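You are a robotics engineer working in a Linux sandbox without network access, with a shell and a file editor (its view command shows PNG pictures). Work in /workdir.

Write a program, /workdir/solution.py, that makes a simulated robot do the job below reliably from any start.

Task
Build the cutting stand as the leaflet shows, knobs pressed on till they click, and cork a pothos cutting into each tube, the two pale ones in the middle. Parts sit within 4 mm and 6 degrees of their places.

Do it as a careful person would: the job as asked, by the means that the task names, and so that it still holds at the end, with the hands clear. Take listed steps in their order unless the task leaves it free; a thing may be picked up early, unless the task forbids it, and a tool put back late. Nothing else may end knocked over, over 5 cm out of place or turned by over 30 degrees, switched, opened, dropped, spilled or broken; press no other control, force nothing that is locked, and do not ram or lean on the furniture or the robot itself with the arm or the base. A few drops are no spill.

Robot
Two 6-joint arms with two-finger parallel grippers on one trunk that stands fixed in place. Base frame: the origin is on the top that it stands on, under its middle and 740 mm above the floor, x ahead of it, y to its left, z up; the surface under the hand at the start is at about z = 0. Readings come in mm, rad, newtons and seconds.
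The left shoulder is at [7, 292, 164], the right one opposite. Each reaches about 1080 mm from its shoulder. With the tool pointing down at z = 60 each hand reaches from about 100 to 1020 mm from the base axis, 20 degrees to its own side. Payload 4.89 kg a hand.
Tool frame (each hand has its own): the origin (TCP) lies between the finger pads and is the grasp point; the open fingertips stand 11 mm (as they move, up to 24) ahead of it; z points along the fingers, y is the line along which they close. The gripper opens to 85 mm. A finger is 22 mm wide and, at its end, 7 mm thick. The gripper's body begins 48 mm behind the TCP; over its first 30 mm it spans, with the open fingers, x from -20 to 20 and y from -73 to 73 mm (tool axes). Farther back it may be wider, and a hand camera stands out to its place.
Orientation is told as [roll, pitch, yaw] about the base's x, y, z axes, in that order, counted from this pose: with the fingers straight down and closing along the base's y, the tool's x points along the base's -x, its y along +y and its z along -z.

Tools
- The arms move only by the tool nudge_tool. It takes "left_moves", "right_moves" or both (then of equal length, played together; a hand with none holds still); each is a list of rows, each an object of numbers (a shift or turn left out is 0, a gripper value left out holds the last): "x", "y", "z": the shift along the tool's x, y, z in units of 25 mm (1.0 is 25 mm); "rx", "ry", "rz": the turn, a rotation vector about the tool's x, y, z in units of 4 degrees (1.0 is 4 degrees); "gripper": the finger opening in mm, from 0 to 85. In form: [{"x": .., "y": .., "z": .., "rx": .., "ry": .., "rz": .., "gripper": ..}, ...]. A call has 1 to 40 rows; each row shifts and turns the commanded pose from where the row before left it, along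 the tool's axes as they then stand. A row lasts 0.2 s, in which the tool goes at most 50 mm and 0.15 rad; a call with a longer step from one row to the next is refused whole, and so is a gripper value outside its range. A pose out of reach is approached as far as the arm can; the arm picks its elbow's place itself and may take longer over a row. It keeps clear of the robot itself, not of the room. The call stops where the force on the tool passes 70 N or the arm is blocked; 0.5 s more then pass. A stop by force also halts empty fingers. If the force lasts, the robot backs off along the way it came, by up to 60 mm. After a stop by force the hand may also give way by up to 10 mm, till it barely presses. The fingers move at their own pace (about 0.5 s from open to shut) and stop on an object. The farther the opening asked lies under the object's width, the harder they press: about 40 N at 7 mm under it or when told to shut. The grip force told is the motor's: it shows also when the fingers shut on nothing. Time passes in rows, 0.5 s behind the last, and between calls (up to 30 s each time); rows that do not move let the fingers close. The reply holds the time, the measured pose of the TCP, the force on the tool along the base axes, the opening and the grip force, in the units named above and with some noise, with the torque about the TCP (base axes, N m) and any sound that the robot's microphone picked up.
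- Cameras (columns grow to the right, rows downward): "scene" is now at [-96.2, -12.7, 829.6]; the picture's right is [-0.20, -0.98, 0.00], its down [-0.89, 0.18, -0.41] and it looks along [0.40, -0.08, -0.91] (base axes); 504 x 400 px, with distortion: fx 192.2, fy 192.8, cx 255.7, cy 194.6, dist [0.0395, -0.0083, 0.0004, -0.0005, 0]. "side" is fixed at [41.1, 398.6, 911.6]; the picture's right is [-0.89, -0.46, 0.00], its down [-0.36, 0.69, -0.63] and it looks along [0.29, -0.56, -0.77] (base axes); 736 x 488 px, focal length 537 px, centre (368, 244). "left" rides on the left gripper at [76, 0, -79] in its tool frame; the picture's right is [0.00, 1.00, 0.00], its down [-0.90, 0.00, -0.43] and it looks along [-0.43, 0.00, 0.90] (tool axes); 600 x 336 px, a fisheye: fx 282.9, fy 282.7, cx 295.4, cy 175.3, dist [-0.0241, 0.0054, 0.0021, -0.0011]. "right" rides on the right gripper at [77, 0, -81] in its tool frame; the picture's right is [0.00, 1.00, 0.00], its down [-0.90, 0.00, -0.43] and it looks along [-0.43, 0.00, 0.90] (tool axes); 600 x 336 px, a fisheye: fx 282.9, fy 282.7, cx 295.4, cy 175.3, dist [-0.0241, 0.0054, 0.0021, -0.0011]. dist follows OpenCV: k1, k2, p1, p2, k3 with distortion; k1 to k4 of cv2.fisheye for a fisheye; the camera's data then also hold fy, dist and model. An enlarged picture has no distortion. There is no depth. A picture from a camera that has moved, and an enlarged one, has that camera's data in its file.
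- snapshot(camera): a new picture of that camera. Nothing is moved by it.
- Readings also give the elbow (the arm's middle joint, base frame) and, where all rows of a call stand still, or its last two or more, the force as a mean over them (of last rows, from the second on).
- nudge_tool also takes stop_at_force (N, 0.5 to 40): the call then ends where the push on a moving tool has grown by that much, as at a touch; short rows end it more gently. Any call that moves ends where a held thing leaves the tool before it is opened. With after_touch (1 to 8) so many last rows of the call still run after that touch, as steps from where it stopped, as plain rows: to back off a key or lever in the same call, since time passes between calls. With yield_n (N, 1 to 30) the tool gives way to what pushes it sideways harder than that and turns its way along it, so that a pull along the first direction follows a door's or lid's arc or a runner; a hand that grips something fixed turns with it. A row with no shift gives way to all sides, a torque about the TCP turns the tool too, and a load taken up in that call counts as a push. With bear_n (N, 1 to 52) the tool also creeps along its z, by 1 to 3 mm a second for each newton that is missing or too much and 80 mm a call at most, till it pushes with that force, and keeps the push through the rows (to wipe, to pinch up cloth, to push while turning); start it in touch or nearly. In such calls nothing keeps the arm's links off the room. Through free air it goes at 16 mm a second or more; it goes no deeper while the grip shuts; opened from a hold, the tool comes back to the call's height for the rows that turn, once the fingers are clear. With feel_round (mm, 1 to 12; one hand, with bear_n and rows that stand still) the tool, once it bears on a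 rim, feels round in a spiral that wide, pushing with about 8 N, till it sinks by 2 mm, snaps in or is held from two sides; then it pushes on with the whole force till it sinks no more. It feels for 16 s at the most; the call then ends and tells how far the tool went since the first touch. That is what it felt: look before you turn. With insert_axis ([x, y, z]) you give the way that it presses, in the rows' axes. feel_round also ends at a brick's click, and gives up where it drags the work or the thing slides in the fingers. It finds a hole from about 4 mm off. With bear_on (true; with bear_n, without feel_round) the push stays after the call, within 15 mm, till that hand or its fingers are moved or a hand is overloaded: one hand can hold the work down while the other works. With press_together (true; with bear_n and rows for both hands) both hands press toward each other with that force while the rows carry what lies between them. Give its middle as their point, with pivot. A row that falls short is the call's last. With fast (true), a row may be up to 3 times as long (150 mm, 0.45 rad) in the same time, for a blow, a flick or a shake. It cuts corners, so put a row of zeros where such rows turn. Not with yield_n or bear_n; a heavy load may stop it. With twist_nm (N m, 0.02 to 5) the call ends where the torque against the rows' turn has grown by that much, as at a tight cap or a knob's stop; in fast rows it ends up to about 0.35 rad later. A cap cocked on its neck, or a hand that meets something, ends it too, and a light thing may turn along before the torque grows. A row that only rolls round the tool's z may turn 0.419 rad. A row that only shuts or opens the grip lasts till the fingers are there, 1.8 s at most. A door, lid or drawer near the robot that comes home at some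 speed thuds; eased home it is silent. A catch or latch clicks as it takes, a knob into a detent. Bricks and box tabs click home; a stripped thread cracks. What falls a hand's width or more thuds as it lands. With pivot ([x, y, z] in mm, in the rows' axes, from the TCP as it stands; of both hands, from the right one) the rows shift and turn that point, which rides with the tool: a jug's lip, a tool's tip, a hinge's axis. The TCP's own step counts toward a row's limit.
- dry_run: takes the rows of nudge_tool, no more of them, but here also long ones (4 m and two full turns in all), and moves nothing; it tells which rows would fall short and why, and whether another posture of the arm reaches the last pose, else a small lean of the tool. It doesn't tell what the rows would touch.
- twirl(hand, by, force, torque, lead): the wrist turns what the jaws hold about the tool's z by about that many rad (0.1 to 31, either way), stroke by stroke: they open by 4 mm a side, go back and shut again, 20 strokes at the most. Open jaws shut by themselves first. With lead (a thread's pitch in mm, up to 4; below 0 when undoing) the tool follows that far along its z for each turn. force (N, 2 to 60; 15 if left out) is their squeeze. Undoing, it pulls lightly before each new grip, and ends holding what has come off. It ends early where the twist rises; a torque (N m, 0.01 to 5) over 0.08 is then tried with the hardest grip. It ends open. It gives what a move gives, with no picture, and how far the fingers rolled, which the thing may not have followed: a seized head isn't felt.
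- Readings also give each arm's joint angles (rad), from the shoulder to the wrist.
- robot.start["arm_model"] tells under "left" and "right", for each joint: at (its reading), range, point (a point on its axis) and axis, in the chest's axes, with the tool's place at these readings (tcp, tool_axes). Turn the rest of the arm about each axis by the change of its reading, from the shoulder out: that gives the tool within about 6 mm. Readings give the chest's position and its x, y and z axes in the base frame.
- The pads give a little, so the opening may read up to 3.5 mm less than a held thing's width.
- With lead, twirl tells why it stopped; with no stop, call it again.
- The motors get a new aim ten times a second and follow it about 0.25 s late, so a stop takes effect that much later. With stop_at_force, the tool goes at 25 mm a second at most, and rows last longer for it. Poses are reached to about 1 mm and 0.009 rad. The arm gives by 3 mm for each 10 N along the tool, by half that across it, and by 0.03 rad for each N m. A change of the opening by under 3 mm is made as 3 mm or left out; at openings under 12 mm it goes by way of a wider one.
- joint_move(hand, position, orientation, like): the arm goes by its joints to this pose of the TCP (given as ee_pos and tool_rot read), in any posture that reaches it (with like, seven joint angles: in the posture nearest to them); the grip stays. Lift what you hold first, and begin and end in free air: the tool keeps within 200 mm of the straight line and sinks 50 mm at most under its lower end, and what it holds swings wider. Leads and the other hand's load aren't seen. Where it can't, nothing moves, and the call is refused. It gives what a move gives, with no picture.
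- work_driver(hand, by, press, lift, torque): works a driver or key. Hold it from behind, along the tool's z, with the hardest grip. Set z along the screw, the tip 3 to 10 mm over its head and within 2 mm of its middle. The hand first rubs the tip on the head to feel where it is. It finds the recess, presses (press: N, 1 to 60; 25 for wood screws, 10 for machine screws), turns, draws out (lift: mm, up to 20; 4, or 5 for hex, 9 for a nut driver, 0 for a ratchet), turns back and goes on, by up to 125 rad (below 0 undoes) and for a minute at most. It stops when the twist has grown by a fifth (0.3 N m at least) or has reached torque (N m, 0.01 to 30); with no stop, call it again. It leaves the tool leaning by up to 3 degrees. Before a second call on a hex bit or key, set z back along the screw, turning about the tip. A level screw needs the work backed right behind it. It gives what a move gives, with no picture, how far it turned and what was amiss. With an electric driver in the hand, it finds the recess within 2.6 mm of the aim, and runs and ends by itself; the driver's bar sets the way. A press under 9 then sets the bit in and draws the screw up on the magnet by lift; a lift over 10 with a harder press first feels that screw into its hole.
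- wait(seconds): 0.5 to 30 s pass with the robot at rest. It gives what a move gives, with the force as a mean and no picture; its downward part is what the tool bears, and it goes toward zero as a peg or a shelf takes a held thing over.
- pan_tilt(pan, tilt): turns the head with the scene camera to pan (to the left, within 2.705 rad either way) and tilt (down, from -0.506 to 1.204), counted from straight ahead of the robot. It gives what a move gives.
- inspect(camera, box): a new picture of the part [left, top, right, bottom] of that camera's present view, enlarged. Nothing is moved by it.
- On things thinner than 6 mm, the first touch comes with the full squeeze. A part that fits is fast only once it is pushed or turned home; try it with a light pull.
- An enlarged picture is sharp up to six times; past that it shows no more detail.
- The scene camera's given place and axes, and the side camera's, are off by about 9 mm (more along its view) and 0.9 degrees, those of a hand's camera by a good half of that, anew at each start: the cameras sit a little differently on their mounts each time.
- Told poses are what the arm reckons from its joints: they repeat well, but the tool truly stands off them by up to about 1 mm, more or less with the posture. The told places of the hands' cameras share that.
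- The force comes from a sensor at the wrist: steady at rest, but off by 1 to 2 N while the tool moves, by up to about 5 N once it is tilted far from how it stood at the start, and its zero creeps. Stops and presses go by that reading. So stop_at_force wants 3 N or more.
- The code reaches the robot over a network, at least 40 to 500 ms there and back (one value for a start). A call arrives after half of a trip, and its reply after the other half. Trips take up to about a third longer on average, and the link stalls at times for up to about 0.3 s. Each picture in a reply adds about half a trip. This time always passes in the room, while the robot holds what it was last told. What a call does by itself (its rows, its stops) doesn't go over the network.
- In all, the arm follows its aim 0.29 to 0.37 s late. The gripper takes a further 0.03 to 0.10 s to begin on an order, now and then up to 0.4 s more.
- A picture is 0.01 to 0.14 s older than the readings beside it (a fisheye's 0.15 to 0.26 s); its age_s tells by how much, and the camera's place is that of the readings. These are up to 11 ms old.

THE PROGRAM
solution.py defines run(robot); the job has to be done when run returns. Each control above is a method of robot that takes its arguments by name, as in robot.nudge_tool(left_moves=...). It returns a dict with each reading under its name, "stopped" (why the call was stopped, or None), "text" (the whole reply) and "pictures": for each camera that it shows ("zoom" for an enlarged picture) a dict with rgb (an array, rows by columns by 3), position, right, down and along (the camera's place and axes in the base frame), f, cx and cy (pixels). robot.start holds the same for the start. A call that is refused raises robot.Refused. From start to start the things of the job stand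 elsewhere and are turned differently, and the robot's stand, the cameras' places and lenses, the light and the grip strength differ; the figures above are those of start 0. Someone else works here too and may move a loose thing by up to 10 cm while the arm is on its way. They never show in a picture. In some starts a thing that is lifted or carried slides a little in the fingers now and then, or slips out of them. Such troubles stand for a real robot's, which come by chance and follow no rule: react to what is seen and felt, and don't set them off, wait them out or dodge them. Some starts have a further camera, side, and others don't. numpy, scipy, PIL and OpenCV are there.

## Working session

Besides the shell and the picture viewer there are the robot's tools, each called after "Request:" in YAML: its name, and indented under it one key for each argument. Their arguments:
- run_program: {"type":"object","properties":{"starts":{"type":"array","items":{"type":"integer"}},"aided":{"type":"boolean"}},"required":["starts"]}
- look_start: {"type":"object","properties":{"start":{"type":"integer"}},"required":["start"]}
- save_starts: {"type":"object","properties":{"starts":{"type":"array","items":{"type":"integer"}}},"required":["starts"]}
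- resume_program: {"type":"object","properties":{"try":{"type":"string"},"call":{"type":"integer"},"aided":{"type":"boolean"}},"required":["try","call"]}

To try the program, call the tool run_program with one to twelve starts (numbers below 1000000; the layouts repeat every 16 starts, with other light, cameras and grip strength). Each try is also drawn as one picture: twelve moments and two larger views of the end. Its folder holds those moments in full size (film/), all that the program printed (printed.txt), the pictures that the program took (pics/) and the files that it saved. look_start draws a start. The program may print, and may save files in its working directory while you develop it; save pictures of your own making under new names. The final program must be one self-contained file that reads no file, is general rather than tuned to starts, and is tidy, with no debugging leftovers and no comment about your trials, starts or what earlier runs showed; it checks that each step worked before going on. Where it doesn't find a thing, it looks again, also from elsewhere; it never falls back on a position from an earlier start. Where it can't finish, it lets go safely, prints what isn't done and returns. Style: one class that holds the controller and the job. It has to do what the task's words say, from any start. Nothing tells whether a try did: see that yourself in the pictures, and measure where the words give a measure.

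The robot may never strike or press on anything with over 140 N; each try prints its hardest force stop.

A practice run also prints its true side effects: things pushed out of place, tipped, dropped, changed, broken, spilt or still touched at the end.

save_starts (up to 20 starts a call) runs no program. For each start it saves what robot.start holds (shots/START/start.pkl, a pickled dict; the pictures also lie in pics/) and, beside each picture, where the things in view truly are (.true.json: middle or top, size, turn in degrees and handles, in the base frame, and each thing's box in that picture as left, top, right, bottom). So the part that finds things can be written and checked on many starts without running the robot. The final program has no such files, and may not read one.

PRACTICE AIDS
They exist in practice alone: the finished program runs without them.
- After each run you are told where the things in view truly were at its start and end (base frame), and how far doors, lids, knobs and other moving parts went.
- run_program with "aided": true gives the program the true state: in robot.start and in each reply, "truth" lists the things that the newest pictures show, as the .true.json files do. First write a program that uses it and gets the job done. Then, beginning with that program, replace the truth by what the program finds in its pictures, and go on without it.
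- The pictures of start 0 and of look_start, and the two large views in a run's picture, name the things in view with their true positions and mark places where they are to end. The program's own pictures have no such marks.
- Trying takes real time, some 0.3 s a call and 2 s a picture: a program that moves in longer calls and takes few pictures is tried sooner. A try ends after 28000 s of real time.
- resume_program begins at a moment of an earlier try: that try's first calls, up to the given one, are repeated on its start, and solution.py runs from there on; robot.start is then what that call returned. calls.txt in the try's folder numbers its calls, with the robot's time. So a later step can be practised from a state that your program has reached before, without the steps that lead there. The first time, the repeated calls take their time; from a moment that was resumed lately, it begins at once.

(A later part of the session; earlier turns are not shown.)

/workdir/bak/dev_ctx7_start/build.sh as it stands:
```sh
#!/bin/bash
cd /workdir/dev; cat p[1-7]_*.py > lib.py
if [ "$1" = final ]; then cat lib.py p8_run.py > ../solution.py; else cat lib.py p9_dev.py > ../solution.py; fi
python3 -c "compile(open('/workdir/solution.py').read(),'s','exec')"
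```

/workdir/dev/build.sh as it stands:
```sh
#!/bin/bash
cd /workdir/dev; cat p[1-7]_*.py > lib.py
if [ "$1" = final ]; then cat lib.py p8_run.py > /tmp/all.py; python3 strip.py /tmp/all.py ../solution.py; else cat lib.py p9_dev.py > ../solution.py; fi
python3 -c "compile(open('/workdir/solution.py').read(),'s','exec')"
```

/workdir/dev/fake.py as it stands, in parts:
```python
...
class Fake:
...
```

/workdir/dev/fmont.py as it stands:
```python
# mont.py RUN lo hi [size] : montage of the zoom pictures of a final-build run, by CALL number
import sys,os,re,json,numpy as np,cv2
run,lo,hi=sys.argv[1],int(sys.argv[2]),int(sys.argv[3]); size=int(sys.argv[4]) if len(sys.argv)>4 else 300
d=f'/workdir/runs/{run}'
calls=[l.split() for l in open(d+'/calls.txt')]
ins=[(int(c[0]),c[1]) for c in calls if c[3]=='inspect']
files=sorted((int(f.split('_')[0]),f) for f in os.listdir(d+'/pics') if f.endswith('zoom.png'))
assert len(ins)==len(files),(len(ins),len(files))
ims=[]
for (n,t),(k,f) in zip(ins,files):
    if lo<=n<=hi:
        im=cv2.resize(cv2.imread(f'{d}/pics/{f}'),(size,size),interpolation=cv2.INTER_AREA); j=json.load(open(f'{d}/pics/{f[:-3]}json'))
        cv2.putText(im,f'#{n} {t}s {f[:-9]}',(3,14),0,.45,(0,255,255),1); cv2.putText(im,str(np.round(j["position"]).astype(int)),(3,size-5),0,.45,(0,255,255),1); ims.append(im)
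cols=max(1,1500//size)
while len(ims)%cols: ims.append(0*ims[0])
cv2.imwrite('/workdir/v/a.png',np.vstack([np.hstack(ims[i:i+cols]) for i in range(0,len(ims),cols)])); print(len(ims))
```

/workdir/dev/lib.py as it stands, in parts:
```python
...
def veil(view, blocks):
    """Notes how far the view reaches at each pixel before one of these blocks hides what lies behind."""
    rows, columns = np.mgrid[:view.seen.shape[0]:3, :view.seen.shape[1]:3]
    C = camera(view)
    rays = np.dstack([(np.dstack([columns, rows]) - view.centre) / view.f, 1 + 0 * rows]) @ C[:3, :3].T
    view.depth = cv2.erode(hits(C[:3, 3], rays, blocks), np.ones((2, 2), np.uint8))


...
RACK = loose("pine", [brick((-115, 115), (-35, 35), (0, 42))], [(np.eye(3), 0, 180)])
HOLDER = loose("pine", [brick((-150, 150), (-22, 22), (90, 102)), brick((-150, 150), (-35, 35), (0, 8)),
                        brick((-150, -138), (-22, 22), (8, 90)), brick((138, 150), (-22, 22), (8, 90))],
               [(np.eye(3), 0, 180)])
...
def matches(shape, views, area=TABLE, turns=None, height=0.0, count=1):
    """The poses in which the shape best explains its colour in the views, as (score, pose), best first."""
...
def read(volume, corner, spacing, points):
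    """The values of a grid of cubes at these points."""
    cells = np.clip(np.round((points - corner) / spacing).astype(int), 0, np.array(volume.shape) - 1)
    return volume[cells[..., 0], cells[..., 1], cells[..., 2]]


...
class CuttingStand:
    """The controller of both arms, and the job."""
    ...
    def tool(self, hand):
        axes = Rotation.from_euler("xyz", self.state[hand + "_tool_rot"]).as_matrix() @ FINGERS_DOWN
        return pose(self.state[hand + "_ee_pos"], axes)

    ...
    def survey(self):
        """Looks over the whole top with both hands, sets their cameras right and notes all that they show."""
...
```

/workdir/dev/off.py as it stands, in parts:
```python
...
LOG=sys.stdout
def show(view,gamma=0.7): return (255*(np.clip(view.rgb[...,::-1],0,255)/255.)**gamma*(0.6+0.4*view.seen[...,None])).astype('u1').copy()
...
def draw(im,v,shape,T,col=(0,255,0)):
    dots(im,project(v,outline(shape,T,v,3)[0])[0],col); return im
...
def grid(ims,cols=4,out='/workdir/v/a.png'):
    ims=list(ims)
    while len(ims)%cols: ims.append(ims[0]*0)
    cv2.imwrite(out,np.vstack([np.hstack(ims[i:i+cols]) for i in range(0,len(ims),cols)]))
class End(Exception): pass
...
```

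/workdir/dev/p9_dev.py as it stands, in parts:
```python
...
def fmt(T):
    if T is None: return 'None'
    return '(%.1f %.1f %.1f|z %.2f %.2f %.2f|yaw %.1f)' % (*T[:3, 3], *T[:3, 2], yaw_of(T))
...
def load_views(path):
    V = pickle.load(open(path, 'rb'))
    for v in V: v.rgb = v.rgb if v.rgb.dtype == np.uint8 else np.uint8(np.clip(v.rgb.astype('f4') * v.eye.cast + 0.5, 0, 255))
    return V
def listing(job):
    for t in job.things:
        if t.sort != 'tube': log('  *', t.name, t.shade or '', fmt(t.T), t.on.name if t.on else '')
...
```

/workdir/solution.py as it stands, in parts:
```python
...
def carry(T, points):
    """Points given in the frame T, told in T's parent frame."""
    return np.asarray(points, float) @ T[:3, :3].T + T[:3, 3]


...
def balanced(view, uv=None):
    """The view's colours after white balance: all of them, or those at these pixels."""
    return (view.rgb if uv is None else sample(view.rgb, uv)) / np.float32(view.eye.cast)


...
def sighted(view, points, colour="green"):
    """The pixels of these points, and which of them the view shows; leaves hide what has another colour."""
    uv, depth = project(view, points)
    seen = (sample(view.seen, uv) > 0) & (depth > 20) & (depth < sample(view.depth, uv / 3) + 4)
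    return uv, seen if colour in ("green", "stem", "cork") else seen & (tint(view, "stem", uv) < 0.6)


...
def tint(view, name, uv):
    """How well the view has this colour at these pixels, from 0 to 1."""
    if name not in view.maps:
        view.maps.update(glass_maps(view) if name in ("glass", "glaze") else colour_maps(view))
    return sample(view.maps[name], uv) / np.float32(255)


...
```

View /workdir/runs/072_start222/film.png

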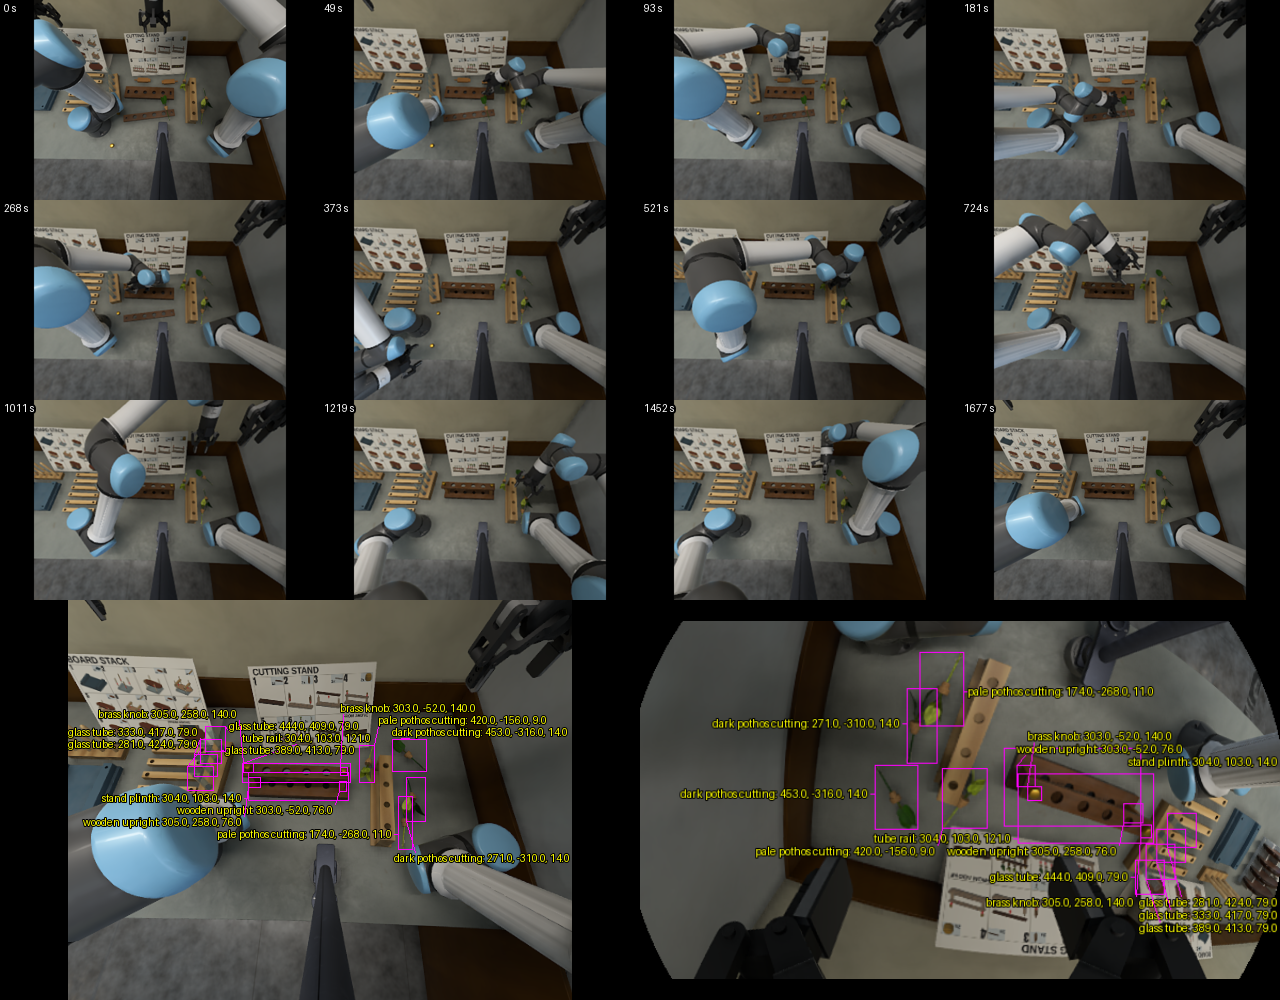

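View /workdir/v/a.png

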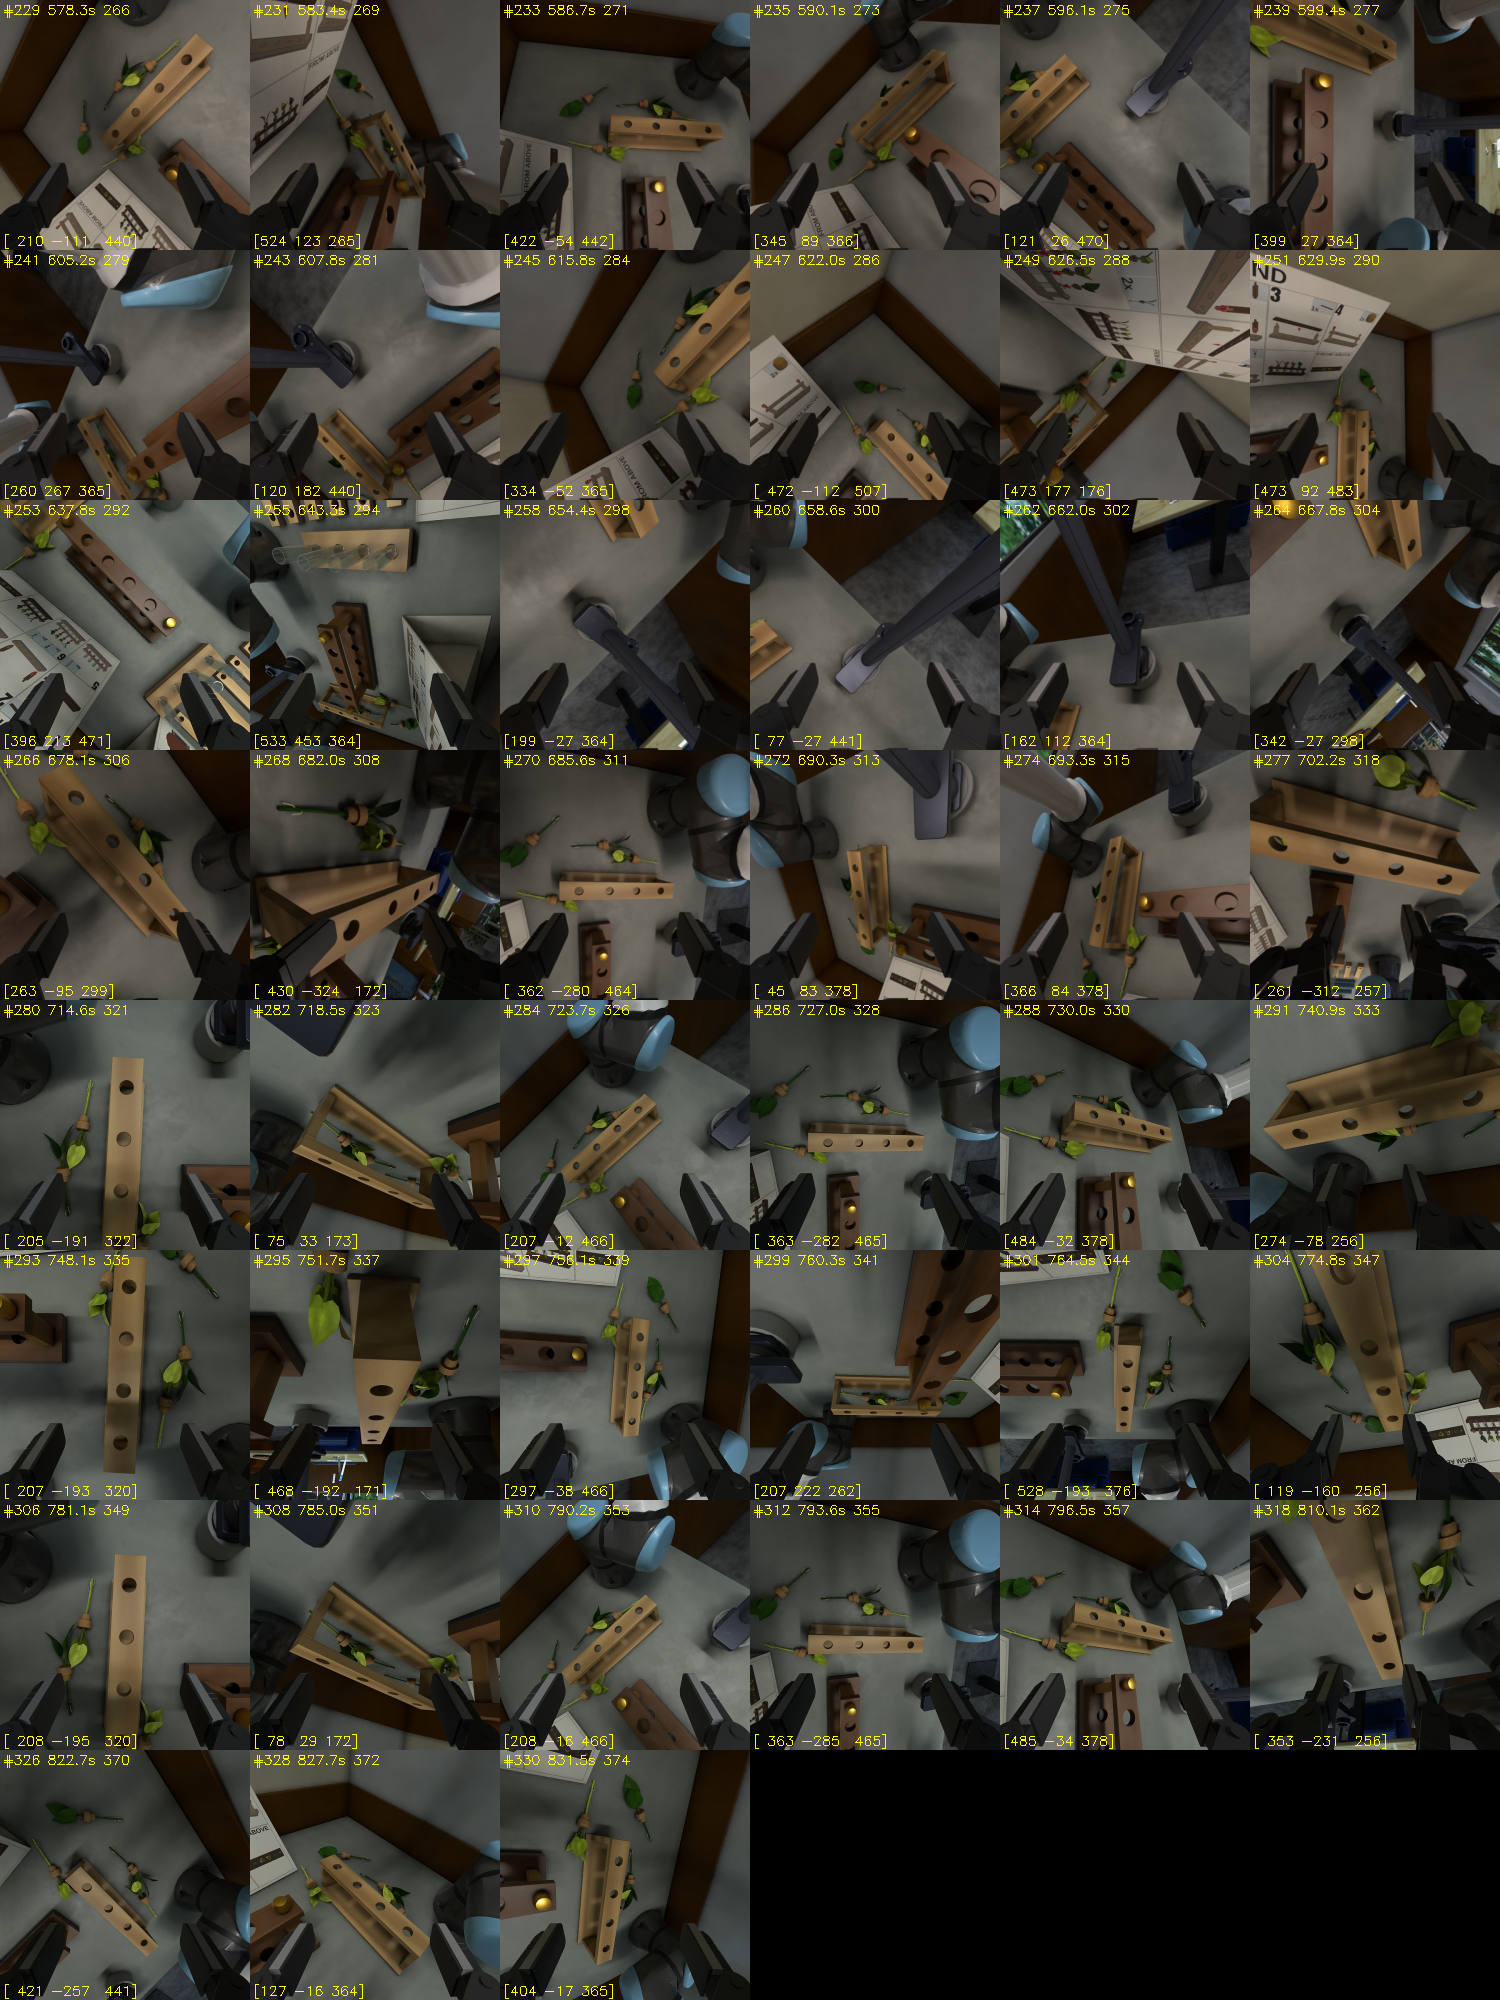

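```bash
cd /workdir && cat dev/fake.py; ls runs/072_start222/pics | head -40 | tr '\n' ' '; cat runs/072_start222/pics/003_zoom.json 2>/dev/null || cat $(ls runs/072_start222/pics/*zoom.json | head -1); ls shots | head -50 | tr '\n' ' '; python dev/fmont.py 072_start222 0 24 375
```

```text
import pickle,numpy as np,copy
from scipy.spatial.transform import Rotation as Rot
R0=np.diag([-1.,1,-1])
class Fake:
    class Refused(Exception): pass
    def __init__(s,n):
        s.start=pickle.load(open(f'/workdir/shots/{n}/start.pkl','rb')); s.st=dict(s.start)
    def nudge_tool(s,left_moves=None,right_moves=None,**k):
        s.st=dict(s.st)
        for h,m in (('left',left_moves),('right',right_moves)):
            if not m: continue
            p=np.array(s.st[h+'_ee_pos']); R=Rot.from_euler('xyz',s.st[h+'_tool_rot']).as_matrix()@R0
            for r in m:
                d=25*np.array([r.get(a,0) for a in 'xyz']); w=np.radians(4)*np.array([r.get('r'+a,0) for a in 'xyz'])
                assert np.linalg.norm(d)<=50 and np.linalg.norm(w)<=0.15,(d,w)
                p=p+R@d; R=R@Rot.from_rotvec(w).as_matrix(); s.st['time_s']+=0.2
                if 'gripper' in r: s.st[h+'_grip_width']=r['gripper']
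            s.st[h+'_ee_pos']=list(p); s.st[h+'_tool_rot']=list(Rot.from_matrix(R@R0).as_euler('xyz'))
        s.st['time_s']+=0.5
        return s.st
    def inspect(s,**k): return {'pictures':{'zoom':None}}
000_left.json 000_left.png 000_right.json 000_right.png 000_scene.json 000_scene.png 000_side.json 000_side.png 004_zoom.json 004_zoom.png 006_zoom.json 006_zoom.png 009_zoom.json 009_zoom.png 011_zoom.json 011_zoom.png 014_zoom.json 014_zoom.png 016_zoom.json 016_zoom.png 019_zoom.json 019_zoom.png 021_zoom.json 021_zoom.png 025_zoom.json 025_zoom.png 028_zoom.json 028_zoom.png 030_zoom.json 030_zoom.png 033_zoom.json 033_zoom.png 035_zoom.json 035_zoom.png 038_zoom.json 038_zoom.png 041_zoom.json 041_zoom.png 043_zoom.json 043_zoom.png {"position": [230.2, -330.1, 520.2], "right": [-0.5011, 0.8654, -0.0023], "down": [0.8654, 0.5011, 0.0026], "along": [0.0034, -0.0007, -1.0], "f": 374.1, "cx": 300.9, "cy": 324.7, "age_s": 0.193}0 1 10 11 12 13 14 15 16 17 18 19 2 3 32 33 4 5 6 7 8 9 12
```

View /workdir/v/a.png

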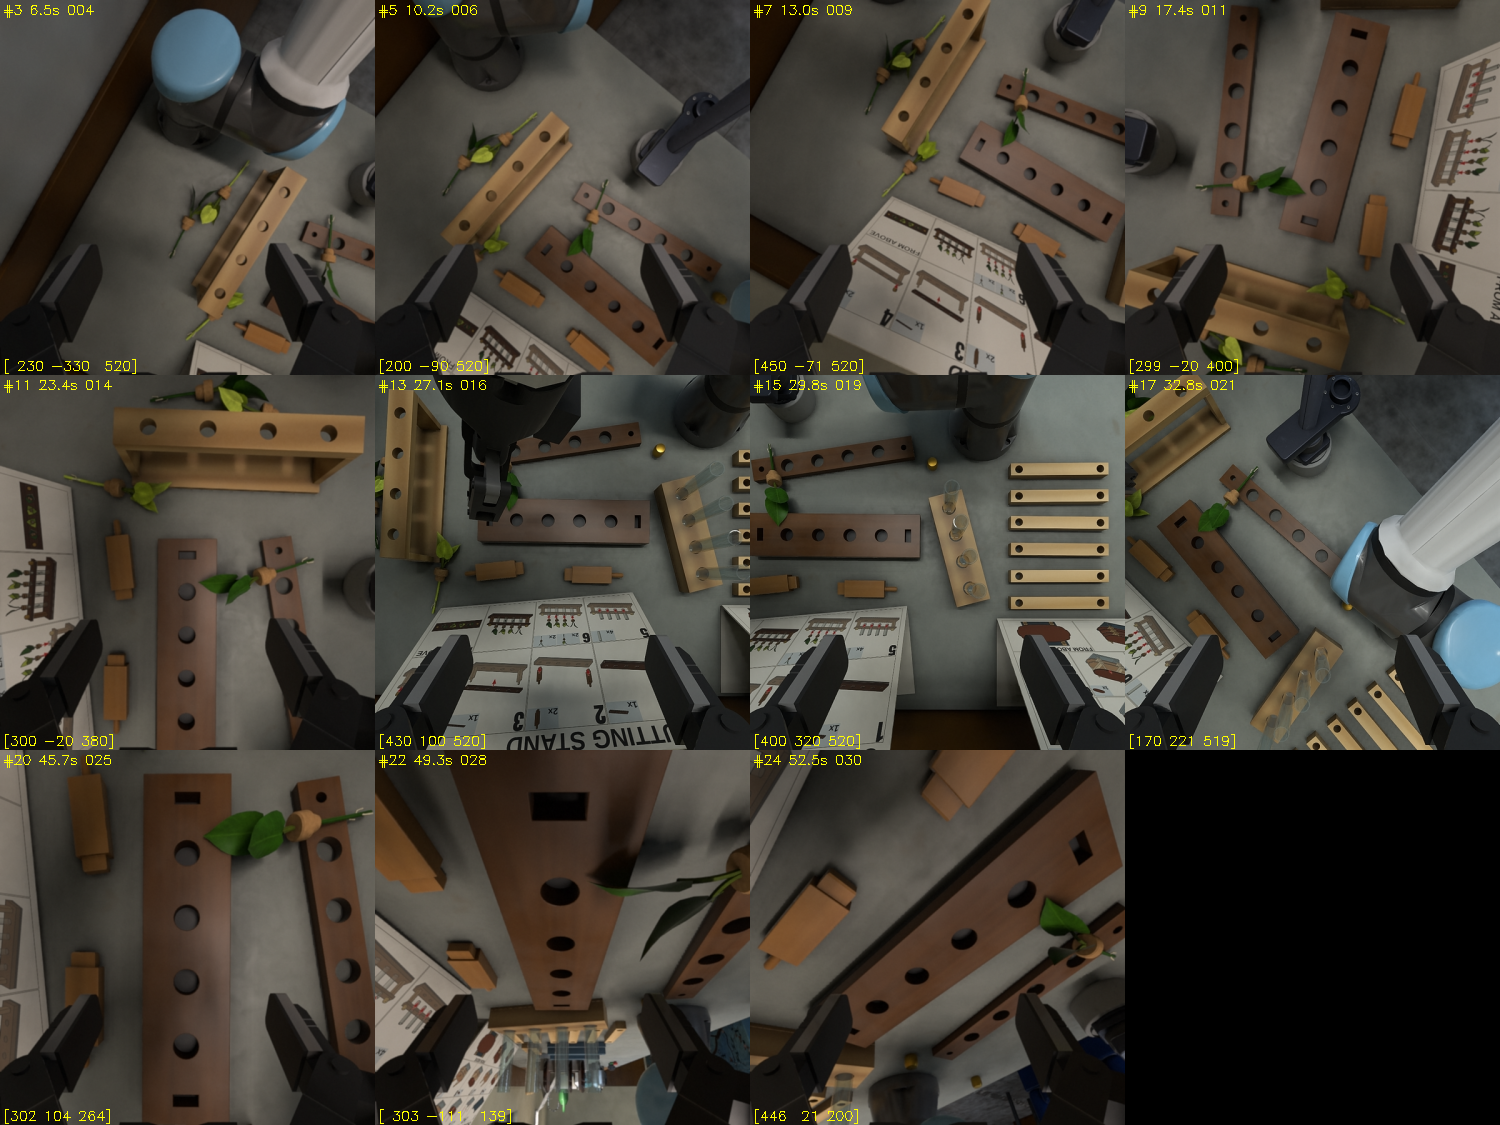

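Request:
save_starts:
  starts: [222]

```text
shots/222: start.pkl, pics/000_scene.true.json, pics/000_right.true.json, pics/000_left.true.json, pics/000_side.true.json
```

```bash
cd /workdir && dev/build.sh && cat > dev/pfake.py <<'EOF'
# kinematic robot that feeds the saved pictures of a final-build run (nearest camera place)
from fake import Fake
class PFake(Fake):
    def __init__(s,start,run):
        Fake.__init__(s,start); s.n=0; s.k=0
        s.files=sorted(glob.glob(f'/workdir/runs/{run}/pics/*_zoom.png'),key=lambda f:int(os.path.basename(f).split('_')[0]))
    def nudge_tool(s,**k):
        st=Fake.nudge_tool(s,**k); st['stopped']=None; st['text']=''; s.n+=1; return st
    def inspect(s,camera,box):
        f=s.files[s.k]; s.k+=1; s.n+=1; j=json.load(open(f[:-3]+'json')); j['rgb']=cv2.imread(f)[...,::-1].copy()
        d=np.linalg.norm((s.job.tool(camera)@s.job.mount[camera])[:3,3]-j['position'])
        print('   pic',s.n,camera,round(d))
        if d>15: raise End('diverged')
        return {'pictures':{'zoom':j}}
EOF
cat > /tmp/t.py <<'EOF'
exec(open('/workdir/dev/off.py').read()); exec(open('/workdir/dev/pfake.py').read())
os.chdir('/tmp')
r=PFake(222,'072_start222'); job=r.job=CuttingStand(r)
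_l=locate
def locate(shape,views,*a,**k):
    f=_l(shape,views,*a,**k)
    if shape is HOLDER or shape is RACK:
        pickle.dump(views,open('/tmp/v222.pkl','wb'))
        print('matches',[(round(s,2),fmt(T)) for s,T in matches(shape,views,count=8)])
        print('locate',[(round(s,2),fmt(T)) for s,T in f])
    return f
try: job.survey()
except End as e: print(e)
listing(job)
EOF
python /tmp/t.py 2>&1 | sed 's/|z 0.00 0.00 1.00//g'
```

```text
   pic 3 right 0
  holder first (226.0 -199.0 0.0|yaw 176.7)
   pic 5 right 1
   pic 7 right 1
   pic 9 right 1
   pic 11 right 1
   pic 13 left 0
   pic 15 left 0
   pic 17 left 1
matches [(0.41, '(418.0 497.0 0.0|yaw 91.0)'), (0.33, '(298.0 350.0 0.0|yaw 14.0)'), (0.32, '(361.0 365.0 0.0|yaw 14.0)'), (0.31, '(367.0 497.0 0.0|yaw 91.0)'), (0.3, '(250.0 -208.0 0.0|yaw 1.7)'), (0.29, '(217.0 -202.0 0.0|yaw 178.5)'), (0.25, '(433.0 -538.0 0.0|yaw 0.0)'), (0.25, '(319.0 518.0 0.0|yaw 92.7)')]
locate [(0.46, '(358.9 373.7 0.0|yaw 14.6)'), (0.45, '(296.6 357.2 0.0|yaw 14.9)'), (0.27, '(411.3 501.1 0.0|yaw 92.4)'), (0.24, '(362.7 491.5 0.0|yaw 95.7)')]
matches [(0.45, '(334.0 368.0 0.0|yaw 15.4)'), (0.36, '(301.0 359.0 0.0|yaw 15.4)'), (0.33, '(277.0 -181.0 0.0|yaw 176.3)'), (0.31, '(505.0 -556.0 0.0|yaw 178.5)'), (0.31, '(229.0 -178.0 0.0|yaw 176.3)'), (0.3, '(205.0 -178.0 0.0|yaw 176.3)'), (0.3, '(538.0 -556.0 0.0|yaw 2.2)'), (0.3, '(310.0 -184.0 0.0|yaw 178.5)')]
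locate [(0.88, '(333.0 366.1 0.0|yaw 14.7)'), (0.61, '(300.4 357.6 0.0|yaw 14.7)'), (0.41, '(205.6 -192.2 0.0|yaw 177.4)'), (0.38, '(274.4 -195.1 0.0|yaw 177.6)'), (0.38, '(228.8 -193.1 0.0|yaw 177.4)'), (0.29, '(538.1 -553.8 0.0|yaw 0.4)'), (0.27, '(308.8 -196.2 0.0|yaw 178.1)'), (0.22, '(504.9 -554.0 0.0|yaw 179.2)')]
   pic 20 right 0
   pic 22 right 2
   pic 24 right 1
   pic 26 right 2
   pic 28 right 2
   pic 30 right 1
   pic 32 right 2
   pic 34 right 1
   pic 37 left 1
   pic 39 left 0
   pic 41 left 1
   pic 43 left 2
  discover upright [(0.92, '(403.8 0.8 9.0|z 0.11 -0.99 0.00|yaw -83.9)'), (0.87, '(415.4 121.9 9.0|z 0.01 1.00 0.00|yaw 89.3)'), (0.42, '(-28.3 -590.1 9.0|z -0.99 -0.16 0.00|yaw -170.7)'), (0.35, '(-110.8 -278.2 20.5|z -1.00 -0.05 0.04|yaw -87.1)'), (0.24, '(525.7 -587.6 9.0|z 0.99 0.10 0.00|yaw 5.8)')]
  discover knob [(0.92, '(145.3 309.4 0.0|yaw -0.0)'), (0.65, '(-62.0 311.3 0.0|yaw -0.0)')]
    heights [(0.07, 1), (0.08, 6), (0.06, 13)]
    corked 0.06 0.04 0.0
    heights [(0.15, 1), (0.14, 6), (0.16, 12)]
    corked 0.16 0.26 0.13
    heights [(0.23, 0), (0.23, 6), (0.22, 13)]
    corked 0.22 0.54 0.0
    heights [(0.0, 0), (0.04, 7), (0.07, 13)]
    corked 0.07 0.03 0.0
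  discover cutting [(0.95, '(274.9 -308.4 14.5|z -0.99 -0.05 0.12|yaw 68.0)'), (0.91, '(418.8 -160.1 13.3|z -0.96 0.25 0.12|yaw 71.6)'), (0.85, '(181.9 -20.5 31.4|z 0.93 0.28 0.24|yaw -62.8)'), (0.59, '(171.9 -270.8 14.3|z 0.98 -0.15 0.10|yaw 72.1)')]
  * holder 0  (358.9 373.7 0.0|yaw 14.6) 
  * rack 1  (205.6 -192.2 0.0|yaw 177.4) 
  * plinth 2  (303.1 103.6 0.0|yaw 89.5) 
  * rail 7  (134.2 94.9 0.0|yaw 98.8) 
  * upright 8  (403.8 0.8 9.0|z 0.11 -0.99 0.00|yaw -83.9) 
  * upright 9  (415.4 121.9 9.0|z 0.01 1.00 0.00|yaw 89.3) 
  * knob 10  (145.3 309.4 0.0|yaw -0.0) 
  * knob 11  (-62.0 311.3 0.0|yaw -0.0) 
  * cutting 12 dark (274.9 -308.4 14.5|z -0.99 -0.05 0.12|yaw 2.9) 
  * cutting 13 pale (418.8 -160.1 13.3|z -0.96 0.25 0.12|yaw -14.6) 
  * cutting 14 dark (181.9 -20.5 31.4|z 0.93 0.28 0.24|yaw -163.2) 
  * cutting 15 pale (171.9 -270.8 14.3|z 0.98 -0.15 0.10|yaw 171.1) 
```

```bash
cd /workdir; cat > /tmp/t.py <<'EOF'
exec(open('/workdir/dev/off.py').read())
V=pickle.load(open('/tmp/v222.pkl','rb'))
f=locate(HOLDER,V,9); print([(round(s,2),fmt(T)) for s,T in f]); H=f[0][1]
ims=[]
for v in V:
    tint(v,'pine',np.zeros((1,2)))
    im=draw(show(v),v,HOLDER,H); m=cv2.cvtColor(v.maps['pine'],cv2.COLOR_GRAY2BGR)
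    uv,seen=sighted(v,carry(H,[(x,y,102) for x in range(-140,141,10) for y in (-16,16)]))
    if seen.sum()>5:
        r,g,b=balanced(v,uv[seen]).T
        print(np.round(np.percentile(np.degrees(np.arctan2(r-g,g-b)),[10,50,90])),np.round(np.percentile(np.hypot(r-g,g-b)/((r+g+b)/3+3),[10,50,90]),2),np.round(v.eye.cast,3))
        ims+=[cv2.resize(im,(375,375)),cv2.resize(m,(375,375))]
grid(ims[:12])
EOF
python /tmp/t.py 2>&1 | sed 's/|z 0.00 0.00 1.00//g'; ls runs/*/views_survey.pkl | wc -l
```

```text
[(0.96, '(238.7 -193.8 0.0|yaw 177.6)'), (0.46, '(358.9 373.7 0.0|yaw 14.6)'), (0.45, '(296.6 357.2 0.0|yaw 14.9)'), (0.27, '(411.3 501.1 0.0|yaw 92.4)'), (0.24, '(362.7 491.5 0.0|yaw 95.7)'), (0.22, '(308.4 521.2 0.0|yaw 90.6)'), (0.19, '(532.1 -533.7 0.0|yaw 0.2)'), (0.18, '(466.7 517.6 0.0|yaw 89.6)'), (0.11, '(475.0 -534.5 0.0|yaw -0.5)'), (0.1, '(241.9 -163.5 0.0|yaw 177.3)'), (0.09, '(433.0 -537.4 0.0|yaw 3.8)')]
[36. 40. 43.] [0.39 0.41 0.46] [0.973 1.    0.928]
[38. 40. 42.] [0.4  0.41 0.48] [0.973 1.    0.928]
[40. 43. 48.] [0.27 0.31 0.41] [1.041 1.    0.918]
[38. 41. 45.] [0.35 0.38 0.44] [1.041 1.    0.918]
[38. 42. 46.] [0.38 0.39 0.42] [1.041 1.    0.918]
[37. 40. 44.] [0.4  0.45 0.48] [1.041 1.    0.918]
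[37. 40. 44.] [0.39 0.43 0.47] [1.041 1.    0.918]
41
```

View /workdir/v/a.png

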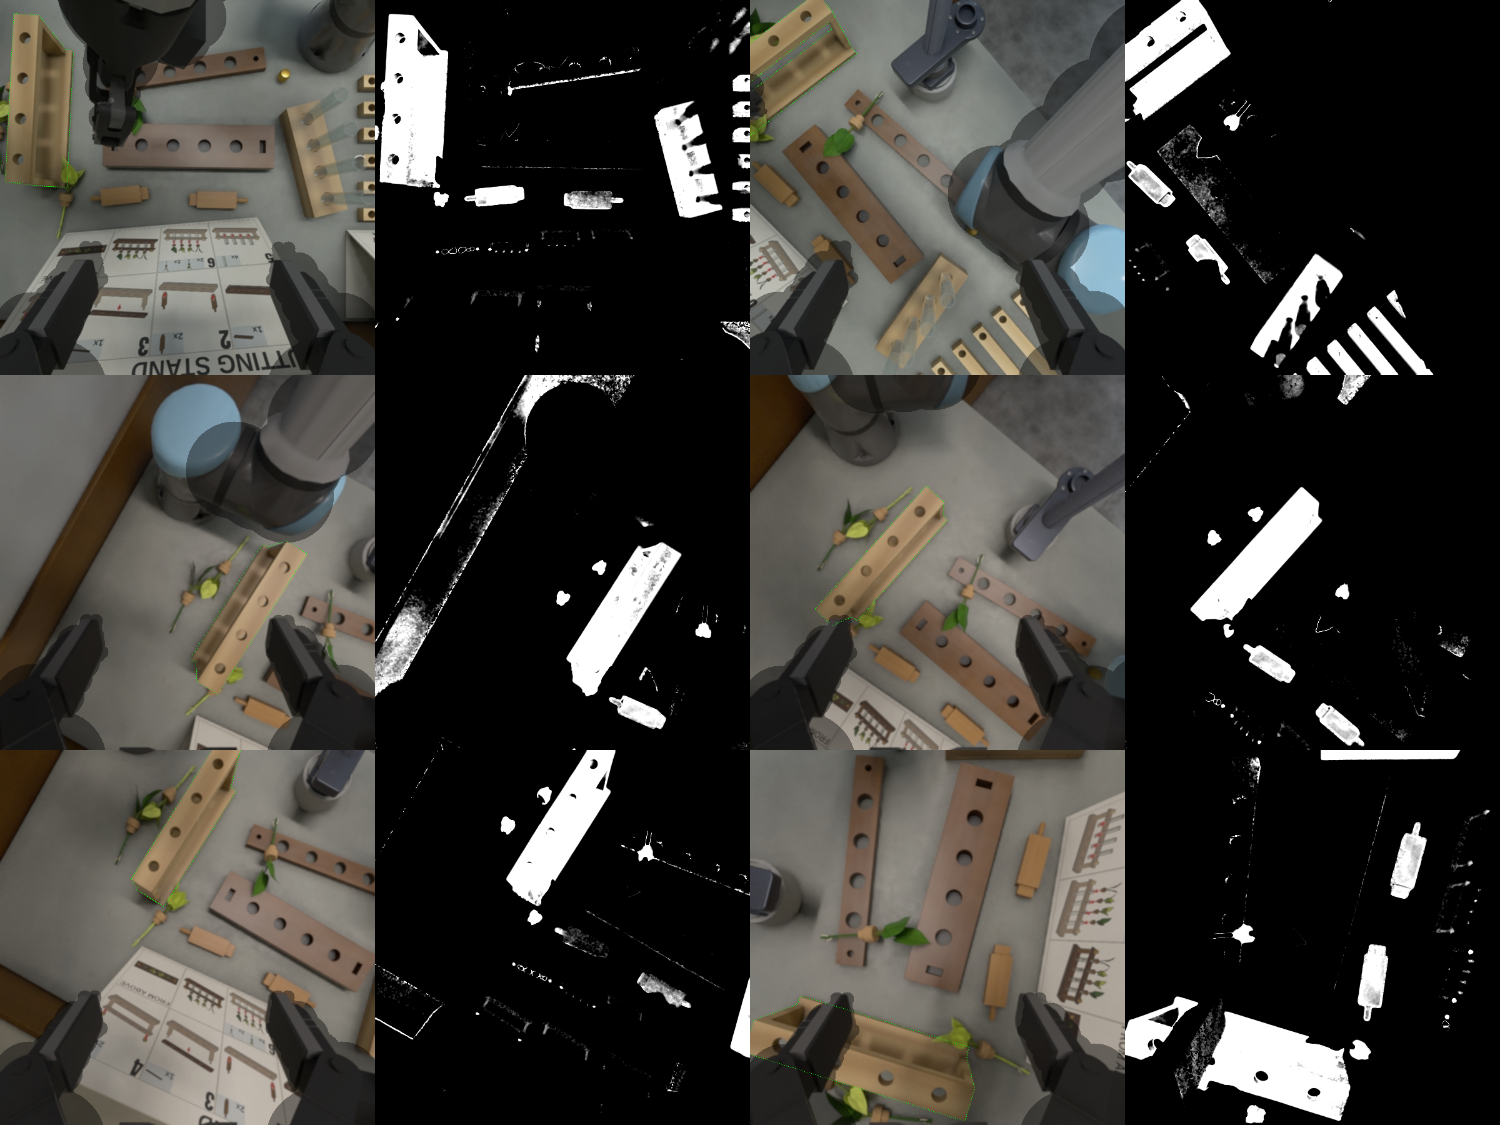

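Request:
save_starts:
  starts: [208,209,210,211,212,213,214,215,216,217,218,219,220,221,223]

```text
shots/208: start.pkl, pics/000_scene.true.json, pics/000_right.true.json, pics/000_left.true.json, pics/000_side.true.json
shots/209: start.pkl, pics/000_scene.true.json, pics/000_right.true.json, pics/000_left.true.json, pics/000_side.true.json
shots/210: start.pkl, pics/000_scene.true.json, pics/000_right.true.json, pics/000_left.true.json, pics/000_side.true.json
shots/211: start.pkl, pics/000_scene.true.json, pics/000_right.true.json, pics/000_left.true.json, pics/000_side.true.json
shots/212: start.pkl, pics/000_scene.true.json, pics/000_right.true.json, pics/000_left.true.json, pics/000_side.true.json
shots/213: start.pkl, pics/000_scene.true.json, pics/000_right.true.json, pics/000_left.true.json, pics/000_side.true.json
shots/214: start.pkl, pics/000_scene.true.json, pics/000_right.true.json, pics/000_left.true.json, pics/000_side.true.json
shots/215: start.pkl, pics/000_scene.true.json, pics/000_right.true.json, pics/000_left.true.json, pics/000_side.true.json
shots/216: start.pkl, pics/000_scene.true.json, pics/000_right.true.json, pics/000_left.true.json, pics/000_side.true.json
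shots/217: start.pkl, pics/000_scene.true.json, pics/000_right.true.json, pics/000_left.true.json, pics/000_side.true.json
shots/218: start.pkl, pics/000_scene.true.json, pics/000_right.true.json, pics/000_left.true.json, pics/000_side.true.json
shots/219: start.pkl, pics/000_scene.true.json, pics/000_right.true.json, pics/000_left.true.json, pics/000_side.true.json
shots/220: start.pkl, pics/000_scene.true.json, pics/000_right.true.json, pics/000_left.true.json, pics/000_side.true.json
shots/221: start.pkl, pics/000_scene.true.json, pics/000_right.true.json, pics/000_left.true.json, pics/000_side.true.json
shots/223: start.pkl, pics/000_scene.true.json, pics/000_right.true.json, pics/000_left.true.json, pics/000_side.true.json
```

```bash
cd /workdir && mkdir -p first && cat > /tmp/t.py <<'EOF'
exec(open('/workdir/dev/off.py').read()); exec(open('/workdir/dev/pfake.py').read())
import io,contextlib
os.chdir('/tmp'); LOG=io.StringIO()
def locate(shape,views,*a,**k):
    pickle.dump([SimpleNamespace(**{**v.__dict__,'maps':{}}) for v in views],open(f'/workdir/first/{run}.pkl','wb')); raise End()
for d in sorted(glob.glob('/workdir/runs/07[012]_*')):
    run=os.path.basename(d); r=PFake(int(run.split('start')[1]),run); job=r.job=CuttingStand(r)
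    try:
        with contextlib.redirect_stdout(io.StringIO()): job.survey()
    except End as e: print(run,r.k,e,end='; ')
for f in sorted(glob.glob('/workdir/runs/*/views_survey.pkl')):
    try: V=load_views(f)
    except Exception as e: print(f,e); continue
    V=[v for v in V if v.told[2,2]<-0.999 and min(abs(v.told[2,3]-z) for z in (520,400,380))<3]
    for v in V: veil(v,[])
    pickle.dump(V,open('/workdir/first/'+f.split('/')[3]+'.pkl','wb')); print(f.split('/')[3],len(V),end='; ')
EOF
python /tmp/t.py 2>&1
```

```text
070_start208 11 ; 070_start209 11 ; 070_start210 11 ; 070_start211 11 ; 070_start212 11 ; 070_start213 11 ; 071_start214 11 ; 071_start215 11 ; 071_start216 11 ; 071_start217 11 ; 071_start218 11 ; 071_start219 11 ; 072_start220 11 ; 072_start221 11 ; 072_start222 8 ; 072_start223 11 ; 049_start65 11; 049_start66 11; 049_start68 11; 049_start70 11; 049_start76 11; 049_start79 11; 057_start67 11; 057_start69 11; 057_start70 11; 057_start77 11; 057_start78 11; 057_start79 11; 058_start64 11; 058_start69 11; 058_start71 11; 058_start72 11; 058_start73 11; 058_start81 11; 063_start72 11; 063_start73 11; 063_start74 11; 063_start82 11; 063_start83 11; 063_start92 11; 067_start128 11; 067_start129 11; 067_start132 11; 067_start133 11; 067_start134 11; 067_start135 11; 068_start134 11; 068_start135 11; 068_start74 11; 068_start82 11; 068_start83 11; 069_start135 11; 069_start136 11; 069_start137 11; 069_start138 11; 069_start139 11; 069_start143 11; 
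```

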